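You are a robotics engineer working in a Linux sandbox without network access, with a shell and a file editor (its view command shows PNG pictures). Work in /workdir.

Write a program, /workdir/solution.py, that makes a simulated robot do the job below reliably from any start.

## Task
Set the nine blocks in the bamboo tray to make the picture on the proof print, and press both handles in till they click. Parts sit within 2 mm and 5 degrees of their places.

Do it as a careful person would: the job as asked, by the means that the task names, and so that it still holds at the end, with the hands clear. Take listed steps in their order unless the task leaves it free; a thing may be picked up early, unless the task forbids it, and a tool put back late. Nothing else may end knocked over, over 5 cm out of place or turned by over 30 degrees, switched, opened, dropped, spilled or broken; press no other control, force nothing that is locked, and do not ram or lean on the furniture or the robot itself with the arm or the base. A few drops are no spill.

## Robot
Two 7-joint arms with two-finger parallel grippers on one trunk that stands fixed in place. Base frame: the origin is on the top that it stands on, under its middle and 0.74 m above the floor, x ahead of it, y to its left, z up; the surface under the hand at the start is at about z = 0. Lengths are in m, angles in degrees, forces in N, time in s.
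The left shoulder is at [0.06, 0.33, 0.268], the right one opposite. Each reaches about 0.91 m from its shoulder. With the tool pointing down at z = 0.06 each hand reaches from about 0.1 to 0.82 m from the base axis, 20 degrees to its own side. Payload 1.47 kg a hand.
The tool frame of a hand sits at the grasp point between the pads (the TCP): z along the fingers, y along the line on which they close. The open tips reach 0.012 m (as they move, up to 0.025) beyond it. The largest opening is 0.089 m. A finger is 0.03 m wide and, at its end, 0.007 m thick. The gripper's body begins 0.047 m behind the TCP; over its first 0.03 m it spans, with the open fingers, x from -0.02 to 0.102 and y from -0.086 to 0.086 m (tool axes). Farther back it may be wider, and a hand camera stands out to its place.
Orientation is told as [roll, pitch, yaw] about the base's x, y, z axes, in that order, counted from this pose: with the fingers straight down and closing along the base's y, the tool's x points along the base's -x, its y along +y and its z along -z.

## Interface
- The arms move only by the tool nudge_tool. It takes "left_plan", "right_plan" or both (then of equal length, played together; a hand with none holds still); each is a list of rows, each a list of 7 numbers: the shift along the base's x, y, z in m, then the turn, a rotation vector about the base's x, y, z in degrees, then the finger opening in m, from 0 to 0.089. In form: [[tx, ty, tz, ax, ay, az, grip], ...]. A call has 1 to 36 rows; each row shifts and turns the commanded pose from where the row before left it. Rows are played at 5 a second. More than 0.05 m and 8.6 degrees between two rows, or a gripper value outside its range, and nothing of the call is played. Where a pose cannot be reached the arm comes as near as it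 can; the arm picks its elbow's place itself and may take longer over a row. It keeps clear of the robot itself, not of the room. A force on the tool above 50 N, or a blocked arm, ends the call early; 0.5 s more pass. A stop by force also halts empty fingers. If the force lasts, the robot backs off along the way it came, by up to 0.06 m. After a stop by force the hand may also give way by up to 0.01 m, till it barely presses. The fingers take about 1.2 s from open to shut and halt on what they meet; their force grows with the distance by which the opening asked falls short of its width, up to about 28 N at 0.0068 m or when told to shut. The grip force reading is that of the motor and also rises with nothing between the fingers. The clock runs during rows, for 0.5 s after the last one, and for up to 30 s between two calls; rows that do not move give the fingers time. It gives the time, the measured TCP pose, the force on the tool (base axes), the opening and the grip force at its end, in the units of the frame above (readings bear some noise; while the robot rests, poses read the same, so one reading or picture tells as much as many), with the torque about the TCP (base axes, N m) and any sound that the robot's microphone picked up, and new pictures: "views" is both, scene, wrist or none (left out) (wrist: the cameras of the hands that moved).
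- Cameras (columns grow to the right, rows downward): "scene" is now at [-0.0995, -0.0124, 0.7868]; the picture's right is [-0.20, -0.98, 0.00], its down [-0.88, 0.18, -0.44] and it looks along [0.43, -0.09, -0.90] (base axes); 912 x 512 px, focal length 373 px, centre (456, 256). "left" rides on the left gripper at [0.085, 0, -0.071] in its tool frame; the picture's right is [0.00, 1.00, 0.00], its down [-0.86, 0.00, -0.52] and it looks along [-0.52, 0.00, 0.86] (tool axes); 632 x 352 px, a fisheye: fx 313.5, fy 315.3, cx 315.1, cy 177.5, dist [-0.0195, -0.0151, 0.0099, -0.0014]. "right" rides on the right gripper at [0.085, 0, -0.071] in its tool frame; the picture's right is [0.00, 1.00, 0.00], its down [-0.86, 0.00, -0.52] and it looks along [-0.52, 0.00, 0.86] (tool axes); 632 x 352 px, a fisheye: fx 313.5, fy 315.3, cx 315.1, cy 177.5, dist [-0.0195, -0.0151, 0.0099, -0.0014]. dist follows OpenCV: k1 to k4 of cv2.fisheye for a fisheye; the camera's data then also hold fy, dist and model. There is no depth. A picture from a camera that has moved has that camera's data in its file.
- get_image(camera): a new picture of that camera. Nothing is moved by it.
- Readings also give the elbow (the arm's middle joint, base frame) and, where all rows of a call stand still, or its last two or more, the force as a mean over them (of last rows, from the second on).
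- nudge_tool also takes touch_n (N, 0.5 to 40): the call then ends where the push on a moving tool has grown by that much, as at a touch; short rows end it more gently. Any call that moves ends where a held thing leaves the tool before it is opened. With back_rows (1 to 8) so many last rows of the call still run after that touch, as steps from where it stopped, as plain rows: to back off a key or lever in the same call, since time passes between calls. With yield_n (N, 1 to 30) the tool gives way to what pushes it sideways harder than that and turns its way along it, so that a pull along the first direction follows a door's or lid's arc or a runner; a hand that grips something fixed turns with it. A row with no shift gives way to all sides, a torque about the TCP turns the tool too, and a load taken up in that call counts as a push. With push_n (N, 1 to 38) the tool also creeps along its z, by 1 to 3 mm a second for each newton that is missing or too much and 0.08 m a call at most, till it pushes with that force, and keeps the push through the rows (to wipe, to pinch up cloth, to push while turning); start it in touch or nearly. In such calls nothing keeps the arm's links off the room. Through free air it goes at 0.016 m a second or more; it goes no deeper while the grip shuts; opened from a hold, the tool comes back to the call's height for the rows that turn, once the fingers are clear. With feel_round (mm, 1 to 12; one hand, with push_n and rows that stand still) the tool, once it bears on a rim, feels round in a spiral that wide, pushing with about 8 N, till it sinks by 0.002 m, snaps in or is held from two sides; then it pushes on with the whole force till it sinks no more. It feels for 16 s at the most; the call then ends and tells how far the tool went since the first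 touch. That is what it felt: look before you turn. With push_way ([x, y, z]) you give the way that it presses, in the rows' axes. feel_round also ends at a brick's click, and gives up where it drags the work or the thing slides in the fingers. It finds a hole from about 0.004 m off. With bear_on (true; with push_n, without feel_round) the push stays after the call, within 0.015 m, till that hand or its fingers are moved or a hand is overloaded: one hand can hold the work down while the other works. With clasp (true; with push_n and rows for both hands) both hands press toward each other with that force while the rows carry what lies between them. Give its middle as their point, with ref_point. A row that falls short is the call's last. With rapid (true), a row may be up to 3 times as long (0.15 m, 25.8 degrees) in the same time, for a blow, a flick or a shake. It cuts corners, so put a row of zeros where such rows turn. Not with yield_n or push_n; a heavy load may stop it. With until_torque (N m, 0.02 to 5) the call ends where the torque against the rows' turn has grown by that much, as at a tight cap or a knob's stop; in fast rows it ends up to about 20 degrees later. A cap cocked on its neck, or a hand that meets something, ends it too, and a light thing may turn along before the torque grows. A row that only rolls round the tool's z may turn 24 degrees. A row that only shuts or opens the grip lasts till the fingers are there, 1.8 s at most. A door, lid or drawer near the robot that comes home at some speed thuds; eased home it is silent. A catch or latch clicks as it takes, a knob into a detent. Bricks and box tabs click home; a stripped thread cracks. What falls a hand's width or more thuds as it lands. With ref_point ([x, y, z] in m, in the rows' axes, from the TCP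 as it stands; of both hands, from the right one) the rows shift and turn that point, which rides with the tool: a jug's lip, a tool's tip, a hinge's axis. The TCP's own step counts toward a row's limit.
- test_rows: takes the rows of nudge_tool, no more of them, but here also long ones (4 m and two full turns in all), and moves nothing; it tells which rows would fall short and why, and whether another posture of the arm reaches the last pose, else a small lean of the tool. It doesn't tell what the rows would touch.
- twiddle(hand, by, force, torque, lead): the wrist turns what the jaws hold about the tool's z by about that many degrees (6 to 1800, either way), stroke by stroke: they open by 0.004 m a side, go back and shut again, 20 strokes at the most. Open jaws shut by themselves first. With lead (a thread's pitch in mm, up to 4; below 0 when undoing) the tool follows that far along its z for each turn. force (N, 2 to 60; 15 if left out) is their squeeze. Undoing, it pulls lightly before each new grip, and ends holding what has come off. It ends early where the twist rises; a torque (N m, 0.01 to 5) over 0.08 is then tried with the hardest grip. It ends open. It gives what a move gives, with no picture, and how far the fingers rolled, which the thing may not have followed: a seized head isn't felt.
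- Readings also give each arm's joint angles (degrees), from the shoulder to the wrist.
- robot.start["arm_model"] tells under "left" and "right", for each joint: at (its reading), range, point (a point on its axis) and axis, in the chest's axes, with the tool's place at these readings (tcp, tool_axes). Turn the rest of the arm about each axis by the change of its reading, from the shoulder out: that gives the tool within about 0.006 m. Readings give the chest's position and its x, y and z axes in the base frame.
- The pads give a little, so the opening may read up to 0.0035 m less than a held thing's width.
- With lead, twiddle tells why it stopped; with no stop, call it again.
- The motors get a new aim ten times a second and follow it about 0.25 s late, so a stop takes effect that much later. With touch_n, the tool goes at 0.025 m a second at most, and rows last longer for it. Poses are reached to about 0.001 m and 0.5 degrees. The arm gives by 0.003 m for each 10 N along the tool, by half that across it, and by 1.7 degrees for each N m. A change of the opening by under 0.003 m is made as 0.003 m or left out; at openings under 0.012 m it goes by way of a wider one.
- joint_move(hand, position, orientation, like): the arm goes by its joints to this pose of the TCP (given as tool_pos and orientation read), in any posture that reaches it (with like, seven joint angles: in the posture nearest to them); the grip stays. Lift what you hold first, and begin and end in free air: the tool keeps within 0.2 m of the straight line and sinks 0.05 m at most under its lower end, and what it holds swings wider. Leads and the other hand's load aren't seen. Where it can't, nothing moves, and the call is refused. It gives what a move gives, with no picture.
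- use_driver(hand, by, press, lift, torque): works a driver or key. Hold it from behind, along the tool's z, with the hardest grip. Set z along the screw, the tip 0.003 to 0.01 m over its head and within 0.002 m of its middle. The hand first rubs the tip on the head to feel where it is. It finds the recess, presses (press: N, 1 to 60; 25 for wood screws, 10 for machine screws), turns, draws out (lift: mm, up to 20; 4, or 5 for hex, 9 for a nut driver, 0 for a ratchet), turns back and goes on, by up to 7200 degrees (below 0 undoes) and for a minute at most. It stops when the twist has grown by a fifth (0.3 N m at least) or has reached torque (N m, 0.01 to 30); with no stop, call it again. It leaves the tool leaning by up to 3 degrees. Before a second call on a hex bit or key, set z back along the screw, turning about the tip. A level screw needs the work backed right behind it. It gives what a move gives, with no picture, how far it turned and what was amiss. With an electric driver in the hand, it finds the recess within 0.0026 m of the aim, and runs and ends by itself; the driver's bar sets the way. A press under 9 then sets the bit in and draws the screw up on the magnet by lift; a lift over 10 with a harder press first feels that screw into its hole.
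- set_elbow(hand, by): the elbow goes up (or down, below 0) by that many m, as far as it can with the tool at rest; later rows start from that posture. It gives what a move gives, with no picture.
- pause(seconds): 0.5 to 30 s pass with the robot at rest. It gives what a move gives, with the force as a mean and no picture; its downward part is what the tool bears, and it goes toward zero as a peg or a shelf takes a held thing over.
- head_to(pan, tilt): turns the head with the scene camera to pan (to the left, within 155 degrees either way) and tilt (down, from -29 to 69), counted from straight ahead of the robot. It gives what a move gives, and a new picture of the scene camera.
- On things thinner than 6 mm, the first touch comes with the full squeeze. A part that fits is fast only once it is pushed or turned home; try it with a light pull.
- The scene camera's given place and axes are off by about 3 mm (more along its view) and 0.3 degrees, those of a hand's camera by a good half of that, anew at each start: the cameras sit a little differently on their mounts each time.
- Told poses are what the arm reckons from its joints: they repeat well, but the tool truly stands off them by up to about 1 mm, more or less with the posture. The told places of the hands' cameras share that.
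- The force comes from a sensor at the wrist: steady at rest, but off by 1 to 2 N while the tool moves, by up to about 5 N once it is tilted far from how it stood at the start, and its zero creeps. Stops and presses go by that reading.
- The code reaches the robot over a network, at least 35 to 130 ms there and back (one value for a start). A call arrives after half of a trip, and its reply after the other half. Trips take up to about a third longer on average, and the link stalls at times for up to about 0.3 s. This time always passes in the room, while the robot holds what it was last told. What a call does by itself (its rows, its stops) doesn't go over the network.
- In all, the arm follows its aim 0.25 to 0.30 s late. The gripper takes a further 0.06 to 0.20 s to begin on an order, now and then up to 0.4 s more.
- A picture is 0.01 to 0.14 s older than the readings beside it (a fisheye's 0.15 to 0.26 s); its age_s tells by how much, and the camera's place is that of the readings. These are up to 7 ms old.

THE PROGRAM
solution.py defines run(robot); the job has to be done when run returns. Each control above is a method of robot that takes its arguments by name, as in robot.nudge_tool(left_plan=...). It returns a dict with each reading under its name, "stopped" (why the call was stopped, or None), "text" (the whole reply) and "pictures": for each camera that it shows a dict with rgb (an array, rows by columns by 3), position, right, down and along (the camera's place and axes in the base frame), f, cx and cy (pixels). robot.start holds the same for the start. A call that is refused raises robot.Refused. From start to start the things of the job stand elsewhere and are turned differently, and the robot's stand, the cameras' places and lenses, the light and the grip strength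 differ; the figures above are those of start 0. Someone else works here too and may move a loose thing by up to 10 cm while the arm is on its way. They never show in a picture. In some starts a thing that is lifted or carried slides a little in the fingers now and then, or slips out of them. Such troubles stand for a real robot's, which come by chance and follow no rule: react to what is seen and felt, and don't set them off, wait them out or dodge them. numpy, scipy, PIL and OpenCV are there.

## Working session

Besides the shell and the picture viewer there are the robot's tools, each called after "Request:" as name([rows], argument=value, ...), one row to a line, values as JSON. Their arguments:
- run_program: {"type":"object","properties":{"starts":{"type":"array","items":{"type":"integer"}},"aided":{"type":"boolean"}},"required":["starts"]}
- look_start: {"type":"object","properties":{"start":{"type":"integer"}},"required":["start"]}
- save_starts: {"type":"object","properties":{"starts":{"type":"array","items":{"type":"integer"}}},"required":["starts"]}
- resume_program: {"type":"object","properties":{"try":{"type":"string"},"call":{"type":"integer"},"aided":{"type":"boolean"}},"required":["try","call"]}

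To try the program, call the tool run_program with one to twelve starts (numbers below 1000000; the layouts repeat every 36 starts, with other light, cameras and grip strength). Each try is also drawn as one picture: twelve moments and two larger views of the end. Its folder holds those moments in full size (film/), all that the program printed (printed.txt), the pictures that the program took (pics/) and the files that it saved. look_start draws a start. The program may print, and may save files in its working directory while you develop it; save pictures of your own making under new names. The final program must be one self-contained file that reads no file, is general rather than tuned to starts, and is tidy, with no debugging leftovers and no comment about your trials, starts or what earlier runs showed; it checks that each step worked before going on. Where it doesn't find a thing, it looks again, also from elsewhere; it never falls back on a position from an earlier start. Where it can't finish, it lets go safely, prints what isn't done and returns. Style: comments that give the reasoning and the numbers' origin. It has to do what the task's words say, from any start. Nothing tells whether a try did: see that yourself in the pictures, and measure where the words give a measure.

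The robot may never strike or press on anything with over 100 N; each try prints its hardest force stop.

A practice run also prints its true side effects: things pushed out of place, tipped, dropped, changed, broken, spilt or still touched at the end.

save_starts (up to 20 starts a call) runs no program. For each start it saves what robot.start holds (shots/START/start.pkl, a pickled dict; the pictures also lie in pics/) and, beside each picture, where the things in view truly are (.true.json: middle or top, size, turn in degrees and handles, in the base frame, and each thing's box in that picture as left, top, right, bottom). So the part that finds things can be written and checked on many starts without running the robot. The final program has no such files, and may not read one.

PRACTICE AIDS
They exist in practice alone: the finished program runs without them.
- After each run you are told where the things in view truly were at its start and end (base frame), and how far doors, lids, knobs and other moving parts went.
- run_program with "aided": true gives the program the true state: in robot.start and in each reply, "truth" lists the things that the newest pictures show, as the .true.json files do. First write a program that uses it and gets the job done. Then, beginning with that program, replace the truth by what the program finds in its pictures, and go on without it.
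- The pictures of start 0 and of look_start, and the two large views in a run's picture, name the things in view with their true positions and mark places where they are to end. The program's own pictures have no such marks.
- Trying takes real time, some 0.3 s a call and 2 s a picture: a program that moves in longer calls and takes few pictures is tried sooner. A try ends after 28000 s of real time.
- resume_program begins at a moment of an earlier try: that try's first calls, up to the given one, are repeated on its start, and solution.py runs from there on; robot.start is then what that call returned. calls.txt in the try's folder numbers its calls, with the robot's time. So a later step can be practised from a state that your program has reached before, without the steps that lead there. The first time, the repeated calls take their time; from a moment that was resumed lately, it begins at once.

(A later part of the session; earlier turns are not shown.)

View /workdir/tmp/a.jpg

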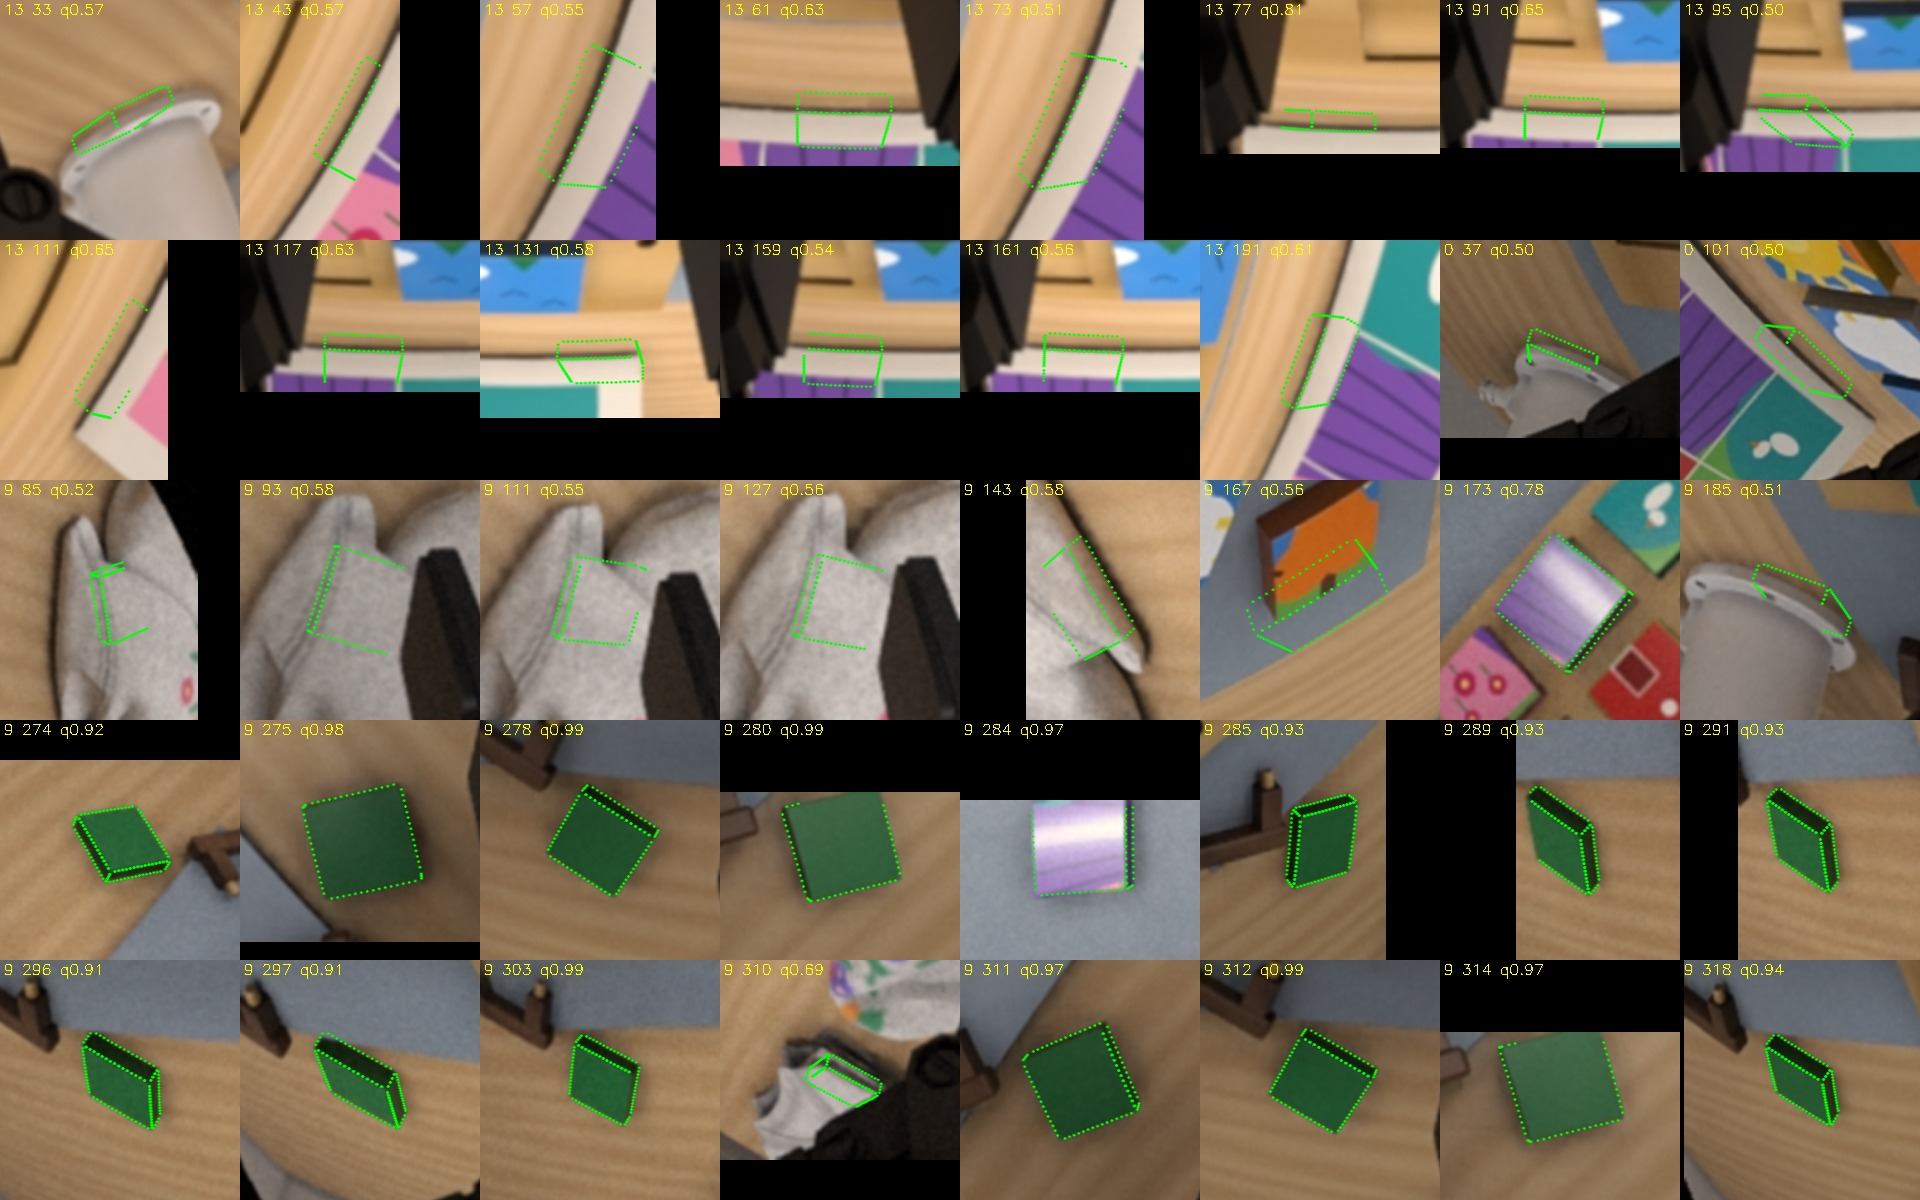

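```bash
cd /workdir && ls && wc -l src/*.py dev.py exp0.py && cat mk.sh exp0.py
```

```text
build.py
dev.py
ed.py
exp0.py
exp1.py
exp10.py
exp2.py
exp3.py
exp4.py
exp5.py
exp6.py
exp7.py
exp8.py
exp9.py
explib.py
geo.py
lib0.py
mk.sh
mont.py
pics
rp.py
runs
shots
solution.py
src
src_ctx3
src_ctx4
start0
survey.py
survey2.py
sv.py
t_all.py
t_b1.py
t_b2.py
t_b3.py
t_c1.py
t_c2.py
t_c3.py
t_carve.py
t_cast.py
t_f1.py
t_f2.py
t_f3.py
t_h1.py
t_h2.py
t_kin.py
t_motion.py
t_o.py
t_plan.py
t_print.py
t_rect.py
t_rep.py
t_s.py
t_s2.py
t_s3.py
tmp
vt.py
   317 src/p1_geometry.py
   633 src/p2_vision.py
   237 src/p3_motion.py
   307 src/p4_scene.py
   506 src/p5_task.py
    81 dev.py
     6 exp0.py
  2087 total
python3 build.py solution.py src/p1_geometry.py src/p2_vision.py src/p3_motion.py src/p4_scene.py src/p5_task.py dev.py $1 && python3 -c "import ast;ast.parse(open('solution.py').read())"
_run = run
TIME_LIMIT = 2200
def run(robot):
    t0 = time.time(); _run(Spy(robot))
    c = collections.Counter(re.sub(r'block in row \d, column \d', 'block', re.sub(r'handle \d', 'handle', t)).replace('the ', '')[:30] for t in S.get('tr', []))
    log('END views', S['k'], 'real %.0f' % (time.time() - t0), dict(c))
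```

```bash
cd /workdir && cat src/p1_geometry.py
```

```text
import collections
import contextlib
import copy
import functools
import itertools
import re

import cv2
import numpy as np
from scipy.sparse.csgraph import dijkstra
from scipy.spatial.distance import cdist
from scipy.spatial.transform import Rotation

# ------------------------------------------------------------------------------------------
# The parts, in m, as measured in rectified close-up pictures
# ------------------------------------------------------------------------------------------
BLOCK = np.array([.023, .023, .006])     # half sizes; a block's frame is at its middle, with the
#                                          picture on +z, its right along +x and its top along +y
FACE = .0228                             # half width of that picture
TRAY = np.array([.124, .098, .008])      # half sizes; the tray's frame is on its top face
POCKET, PITCH, POCKET_DEPTH = .0236, .060, .004          # half width: 0.6 mm of play a side
HOLE_X, HOLE_Y, HOLE_R = .108, .040, .00425
BOARD = np.array([.350, .125, .0055])    # half sizes; the board's frame is on top of the holder,
HOLDER = np.array([.0445, .054, .005])   # a plate with four holes near the board's +x end
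HOLDER_AT, HOLDER_HOLE_X = .290, .028
BOARD_TOP = 2 * BOARD[2]
HOLDER_TOP, TRAY_TOP = BOARD_TOP + 2 * HOLDER[2], BOARD_TOP + 2 * TRAY[2]
# The print is a square card that leans back; its frame is at the middle of its picture.
TILE, CARD, CARD_ABOVE, PRINT_HEIGHT, PRINT_SLOPE = .082, .150, .011, .124, 60
# A handle's frame is at its middle, y along the bar, z up when it stands.
BAR_AT, BAR, BAR_ROUND = np.array([0, 0, .0155]), np.array([.007, .052, .0065]), .002
POST_Z, POST = -.0025, np.array([.0068, .0068, .0115])
PEG_R, PEG_LENGTH, HANDLE_FOOT = .004, .008, -.022
LOOSE_DEPTH = .007                       # how far the pegs go in before the catch resists

X, Y, Z = np.eye(3)
DOWN = np.diag([-1., 1., -1.])           # the tool's axes at orientation [0, 0, 0]


# ------------------------------------------------------------------------------------------
# Poses (4 x 4 matrices) and solids
# ------------------------------------------------------------------------------------------
def pose(p=(0, 0, 0), R=np.eye(3)):
    T = np.eye(4)
    T[:3, :3], T[:3, 3] = R, p
    return T


def turn(axis, degrees):
    """A pose that only turns about an axis through the origin."""
    return pose(R=Rotation.from_rotvec(np.radians(degrees) * np.asarray(axis, float)).as_matrix())


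def flat(x, y, z, yaw):
    return pose((x, y, z)) @ turn(Z, yaw)


def levelled(T, z):
    return flat(*T[:2, 3], z, np.degrees(np.arctan2(T[1, 0], T[0, 0])))


def squared(R):
    """The nearest pose that is made of quarter turns."""
    return pose(R=max(Rotation.create_group('O').as_matrix(), key=lambda Q: (Q * R).sum()))


def inv(T):
    return pose(-T[:3, 3] @ T[:3, :3], T[:3, :3].T)


def apply(T, points):
    """Points (n, 3) under one pose, or under each of a stack of poses."""
    return np.asarray(points) @ np.swapaxes(T[..., :3, :3], -1, -2) + (
        T[:3, 3] if T.ndim == 2 else T[..., None, :3, 3])


def shifted(T, by):
    return pose(by) @ T


def varied(T, x):
    """T shifted by x[:3] and turned about its own origin by the rotation vector x[3:] (rad)."""
    return pose(T[:3, 3] + x[:3], Rotation.from_rotvec(x[3:]).as_matrix() @ T[:3, :3])


def difference(A, B):
    """The x for which varied(A, x) is B."""
    return np.r_[B[:3, 3] - A[:3, 3], Rotation.from_matrix(B[:3, :3] @ A[:3, :3].T).as_rotvec()]


def apart(A, B):
    """Distance (m) and angle (degrees) between two poses."""
    d = difference(A, B)
    return np.linalg.norm(d[:3]), np.degrees(np.linalg.norm(d[3:]))


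def tilt(axis):
    """Degrees between a unit vector and straight up."""
    return np.degrees(np.arccos(np.clip(axis[2], -1, 1)))


def unit(v):
    return v / np.maximum(np.linalg.norm(v, axis=-1, keepdims=True), 1e-12)


def lattice(*axes):
    return np.array(list(itertools.product(*axes)), float)


def ball_row(a, b, radius, n):
    return np.c_[np.linspace(a, b, n), np.full(n, radius)]


def dots(points):
    """Points as balls (x, y, z, radius) of no size."""
    return np.c_[points, np.zeros(len(points))]


def moved_balls(T, balls):
    centres = apply(T, balls[:, :3])
    return np.concatenate([centres, np.broadcast_to(balls[:, 3:], centres.shape[:-1] + (1,))], -1)


def moved_boxes(T, boxes):
    return [(T @ at, half) for at, half in boxes]


class Solids:
    """Boxes (pose, half sizes) and balls that stand in the way of a hand, or of a view."""

    def __init__(self, boxes=(), balls=()):
        self.boxes, self.balls = list(boxes), np.reshape(balls, (-1, 4))
        poses = np.reshape([inv(T) for T, _ in self.boxes], (-1, 4, 4))
        self.into = poses[:, :3].transpose(2, 1, 0).reshape(4, 3 * len(poses))
        self.half = np.reshape([half for _, half in self.boxes], (-1, 3)).T

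    def __add__(self, other):
        return Solids(self.boxes + other.boxes, np.vstack([self.balls, other.balls]))

    def local(self, points):
        """The points in the frame of each box, as (points, 3, boxes)."""
        return (points @ self.into[:3] + self.into[3]).reshape(len(points), *self.half.shape)

    def gap(self, balls):
        """The least distance to any solid, for each set (..., n, 4) of balls."""
        every = balls.reshape(-1, 4)
        d = np.abs(self.local(every[:, :3])) - self.half
        to_boxes = np.sqrt((np.maximum(d, 0) ** 2).sum(1)) + np.minimum(d.max(1), 0)
        to_balls = cdist(every[:, :3], self.balls[:, :3]) - self.balls[:, 3]
        least = np.minimum(to_boxes.min(1, initial=1), to_balls.min(1, initial=1))
        return (least - every[:, 3]).reshape(balls.shape[:-1]).min(-1)

    def headroom(self, points):
        """How far each set (..., n, 3) of points could sink before it meets a level box."""
        local = self.local(points.reshape(-1, 3))
        over = (np.abs(local[:, :2]) < self.half[:2]).all(1)
        return np.where(over, local[:, 2] - self.half[2], 1).reshape(*points.shape[:-2], -1).min(-1)

    def hide(self, eye, points):
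        """For each point: does the line from the eye to it pass through a solid?"""
        start = self.local(eye[None])
        way = self.local(points) - start + 1e-12
        a, b = (-self.half - start) / way, (self.half - start) / way
        enters, leaves = np.minimum(a, b).max(1), np.maximum(a, b).min(1)
        to = self.balls[:, :3] - eye
        along = unit(points - eye) @ to.T
        near = np.clip(along, 0, np.linalg.norm(points - eye, axis=1, keepdims=True))
        return (((enters < leaves) & (enters < 1) & (leaves > 0)).any(1)
                | ((to ** 2).sum(1) - 2 * near * along + near ** 2 < self.balls[:, 3] ** 2).any(1))


# ------------------------------------------------------------------------------------------
# The robot's shape and kinematics
# ------------------------------------------------------------------------------------------
# Link offsets: robot.start["arm_model"] wound back to all joints at zero, where the axes
# are z, y, z, y, z, y, z. The left arm counts its z joints the other way round.
UPPER, FORE, WRIST = np.array([[.0525, 0, .293], [-.0775, 0, .3425], [-.076, 0, .2468]])
FLIP = np.diag([-1., -1., 1.])
CAMERA_AT = np.array([.085, 0, -.071])                   # in the tool's frame
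CAMERA_AXES = np.array([[0, 1, 0], [-.8564, 0, -.5163], [-.5163, 0, .8564]]).T

# Outlines as balls (x, y, z, radius), laid over side views of the robot. These are links 2 to 6
# of the right arm, each in its own frame; the left arm is its mirror image.
LINK_BALLS = [
    np.vstack([ball_row((0, .07, 0), (0, .07, .11), .049, 3), [[0, .03, 0, .05], [0, .02, .115, .05]]]),
    np.vstack([ball_row((0, 0, .16), (.015, 0, .225), .048, 2), [[.0525, .005, .293, .054]]]),
    np.vstack([ball_row((0, -.075, 0), (-.0775, -.075, .085), .049, 3),
               ball_row((-.0775, -.025, .085), (-.0775, 0, .145), .048, 2)]),
    np.vstack([ball_row((0, 0, -.15), (0, -.015, -.11), .043, 2),
               ball_row((0, -.05, -.07), (0, -.058, 0), .037, 3)]),
    np.vstack([ball_row((-.076, 0, .075), (-.076, 0, -.015), .043, 4),
               [[-.035, 0, .01, .045], [0, 0, 0, .038]]])]
BODY_BALLS = np.vstack([ball_row((0, -.032, -.068), (0, .032, -.068), .027, 4),
                        ball_row((0, -.022, -.100), (0, .022, -.100), .035, 3),
                        ball_row((0, -.014, -.135), (0, .014, -.135), .040, 2),
                        ball_row((-.043, 0, -.092), (-.043, 0, -.110), .019, 2),
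                        ball_row((.048, 0, -.113), (.072, 0, -.098), .012, 3),
                        [[.093, 0, -.081, .021]]])
# The mast between the arms: a foot, a bracket that juts forward and a pole that leans back.
MAST = Solids([(pose((-.016, 0, .096)), np.array([.094, .026, .014]))],
              np.vstack([ball_row((0, 0, 0), (0, 0, .035), .053, 3),
                         ball_row((0, 0, .1), (-.16, 0, .72), .024, 26),
                         ball_row((-.15, 0, .72), (-.12, 0, .85), .085, 3)]))


def tip_reach(width):
    """How far the finger tips stand beyond the TCP (touched down on the table at each opening)."""
    return float(np.interp(width, [0, .014, .030, .046, .058, .070, .089],
                           [.0250, .0252, .0250, .0235, .0215, .0188, .0123]))


def finger_boxes(width):
    """The fingers in the tool's frame: a thin end, and a thicker part 8 mm farther back."""
    tip = tip_reach(width)
    return [box for s in (-1, 1) for box in (
        (pose((0, s * (width / 2 + .0035), tip - .020)), np.array([.015, .0035, .020])),
        (pose((0, s * (width / 2 + .0060), tip - .026)), np.array([.015, .0060, .018])))]


def finger_balls(width):
    """Points on the fingers' edges, and balls on their linkages, in the tool's frame."""
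    tip, inner = tip_reach(width), width / 2
    across = np.linspace(-.015, .015, 7)
    points = np.vstack([lattice(across[1:-1], (inner, inner + .007), [tip]),
                        lattice(across[::6], (inner, inner + .007), [tip - .002]),
                        lattice(across[::2], (inner, inner + .012), tip - np.array([.009, .02, .035]))])
    knuckle = (0, np.interp(width, [.014, .059, .089], [.046, .064, .074]),
               np.interp(width, [.014, .059, .089], [-.046, -.056, -.067]))
    one = np.vstack([dots(points), ball_row((0, inner + .009, tip - .05), knuckle, .014, 3)])
    return np.vstack([one, one * [1, -1, 1, 1]])


def axis_turns(axis, angles):
    """A stack of rotation matrices about the y (1) or z (2) axis."""
    i, j = (2, 0) if axis == 1 else (0, 1)
    R = np.zeros((len(angles), 3, 3))
    R[:, axis, axis] = 1
    R[:, i, i] = R[:, j, j] = np.cos(angles)
    R[:, j, i] = np.sin(angles)
    R[:, i, j] = -R[:, j, i]
    return R


def stacked(p, R):
    T = np.tile(np.eye(4), (len(R), 1, 1))
    T[:, :3, :3], T[:, :3, 3] = R, p
    return T


class Kinematics:
    """One arm. Joint angles are in degrees, as the robot reads them."""

    def __init__(self, side, start):
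        model = start['arm_model'][side]
        self.shoulder = np.add(start['chest position'], model['point'][0])
        self.signs = np.where(np.arange(7) % 2 == 0, np.sign(model['axis'][0][2]), 1.)
        self.low, self.high = np.array(model['range']).T
        self.link_balls = [balls * [1, self.signs[0], 1, 1] for balls in LINK_BALLS]

    def links(self, q):
        """Poses of links 2 to 6 and of the tool, for postures (n, 7)."""
        a = np.radians(np.atleast_2d(q) * self.signs).T
        R = list(itertools.accumulate((axis_turns(2 - j % 2, a[j]) for j in range(7)), np.matmul))
        elbow = self.shoulder + R[2] @ UPPER
        wrist = elbow + R[3] @ FORE
        return [stacked(p, r) for p, r in (
            (self.shoulder, R[1]), (self.shoulder, R[2]), (elbow, R[3]), (wrist, R[4]),
            (wrist, R[5]), (wrist + R[5] @ WRIST, R[6] @ FLIP))]

    def solve(self, T, step=3.):
        """All postures (n, 7) that reach T, for the last joint in steps. That joint fixes the
        wrist point, its distance the elbow angle, and the right angle between the fifth and
        the sixth axis the elbow's swivel (two ways); the shoulder can follow in two ways."""
        a7 = np.radians(np.arange(self.low[6] + 1, self.high[6], step))
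        R6 = T[:3, :3] @ FLIP @ axis_turns(2, -a7)
        reach = T[:3, 3] - R6 @ WRIST - self.shoulder
        upper, fore = np.linalg.norm(UPPER), np.linalg.norm(FORE)
        bend = ((reach ** 2).sum(1) - upper ** 2 - fore ** 2) / (2 * upper * fore)
        a4 = (np.arccos(np.clip(bend, -1, 1)) + np.arctan2(UPPER[0], UPPER[2])
              - np.arctan2(FORE[0], FORE[2]))
        R4 = axis_turns(1, a4)
        local = UPPER + R4 @ FORE
        lean = np.arctan2(local[:, 0], local[:, 2])[:, None]
        n, sixth = unit(reach), R6[:, :, 1]
        c = (n * sixth).sum(1)
        e = unit(sixth - c[:, None] * n)
        k = -c / np.sqrt(1 - c ** 2 + 1e-12) / np.tan(a4 - lean[:, 0])
        possible = (np.abs(bend) < 1) & (np.abs(k) < 1)
        found = []
        for swivel in (-1, 1):
            m = k[:, None] * e + swivel * np.sqrt(np.clip(1 - k ** 2, 0, 1))[:, None] * np.cross(n, e)
            R3 = np.stack([np.sin(lean) * n + np.cos(lean) * m, np.cross(n, m),
                           np.cos(lean) * n - np.sin(lean) * m], -1)
            R = np.swapaxes(R3 @ R4, 1, 2) @ R6
            a5, a6 = np.arctan2(-R[:, 0, 1], R[:, 1, 1]), np.arctan2(-R[:, 2, 0], R[:, 2, 2])
            for s in (-1, 1):
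                a = np.c_[np.arctan2(s * R3[:, 1, 2], s * R3[:, 0, 2]),
                          s * np.arccos(np.clip(R3[:, 2, 2], -1, 1)),
                          np.arctan2(s * R3[:, 2, 1], -s * R3[:, 2, 0]), a4, a5, a6, a7]
                found.append(np.degrees(a[possible]) * self.signs)
        q = np.vstack(found)
        return q[self.slack(q) > 0]

    def slack(self, q):
        """Degrees to the nearest joint limit."""
        return np.minimum(q - self.low, self.high - q).min(-1)

    def arm_balls(self, q):
        """The moving links as balls (postures, balls, 4), and the tool's poses."""
        *links, tool = self.links(q)
        return np.concatenate([moved_balls(*pair) for pair in zip(links, self.link_balls)], 1), tool

    def column_balls(self):
        """The column that carries the shoulder, all as wide as its flange, and the plugs at its back."""
        foot = self.shoulder * [1, 1, 0]
        return np.vstack([ball_row(foot, foot + .17 * Z, .064, 7), ball_row(foot + .2 * Z, self.shoulder, .049, 3),
                          ball_row(foot + [-.05, 0, .02], foot + [-.08, 0, .02], .032, 2)])
```

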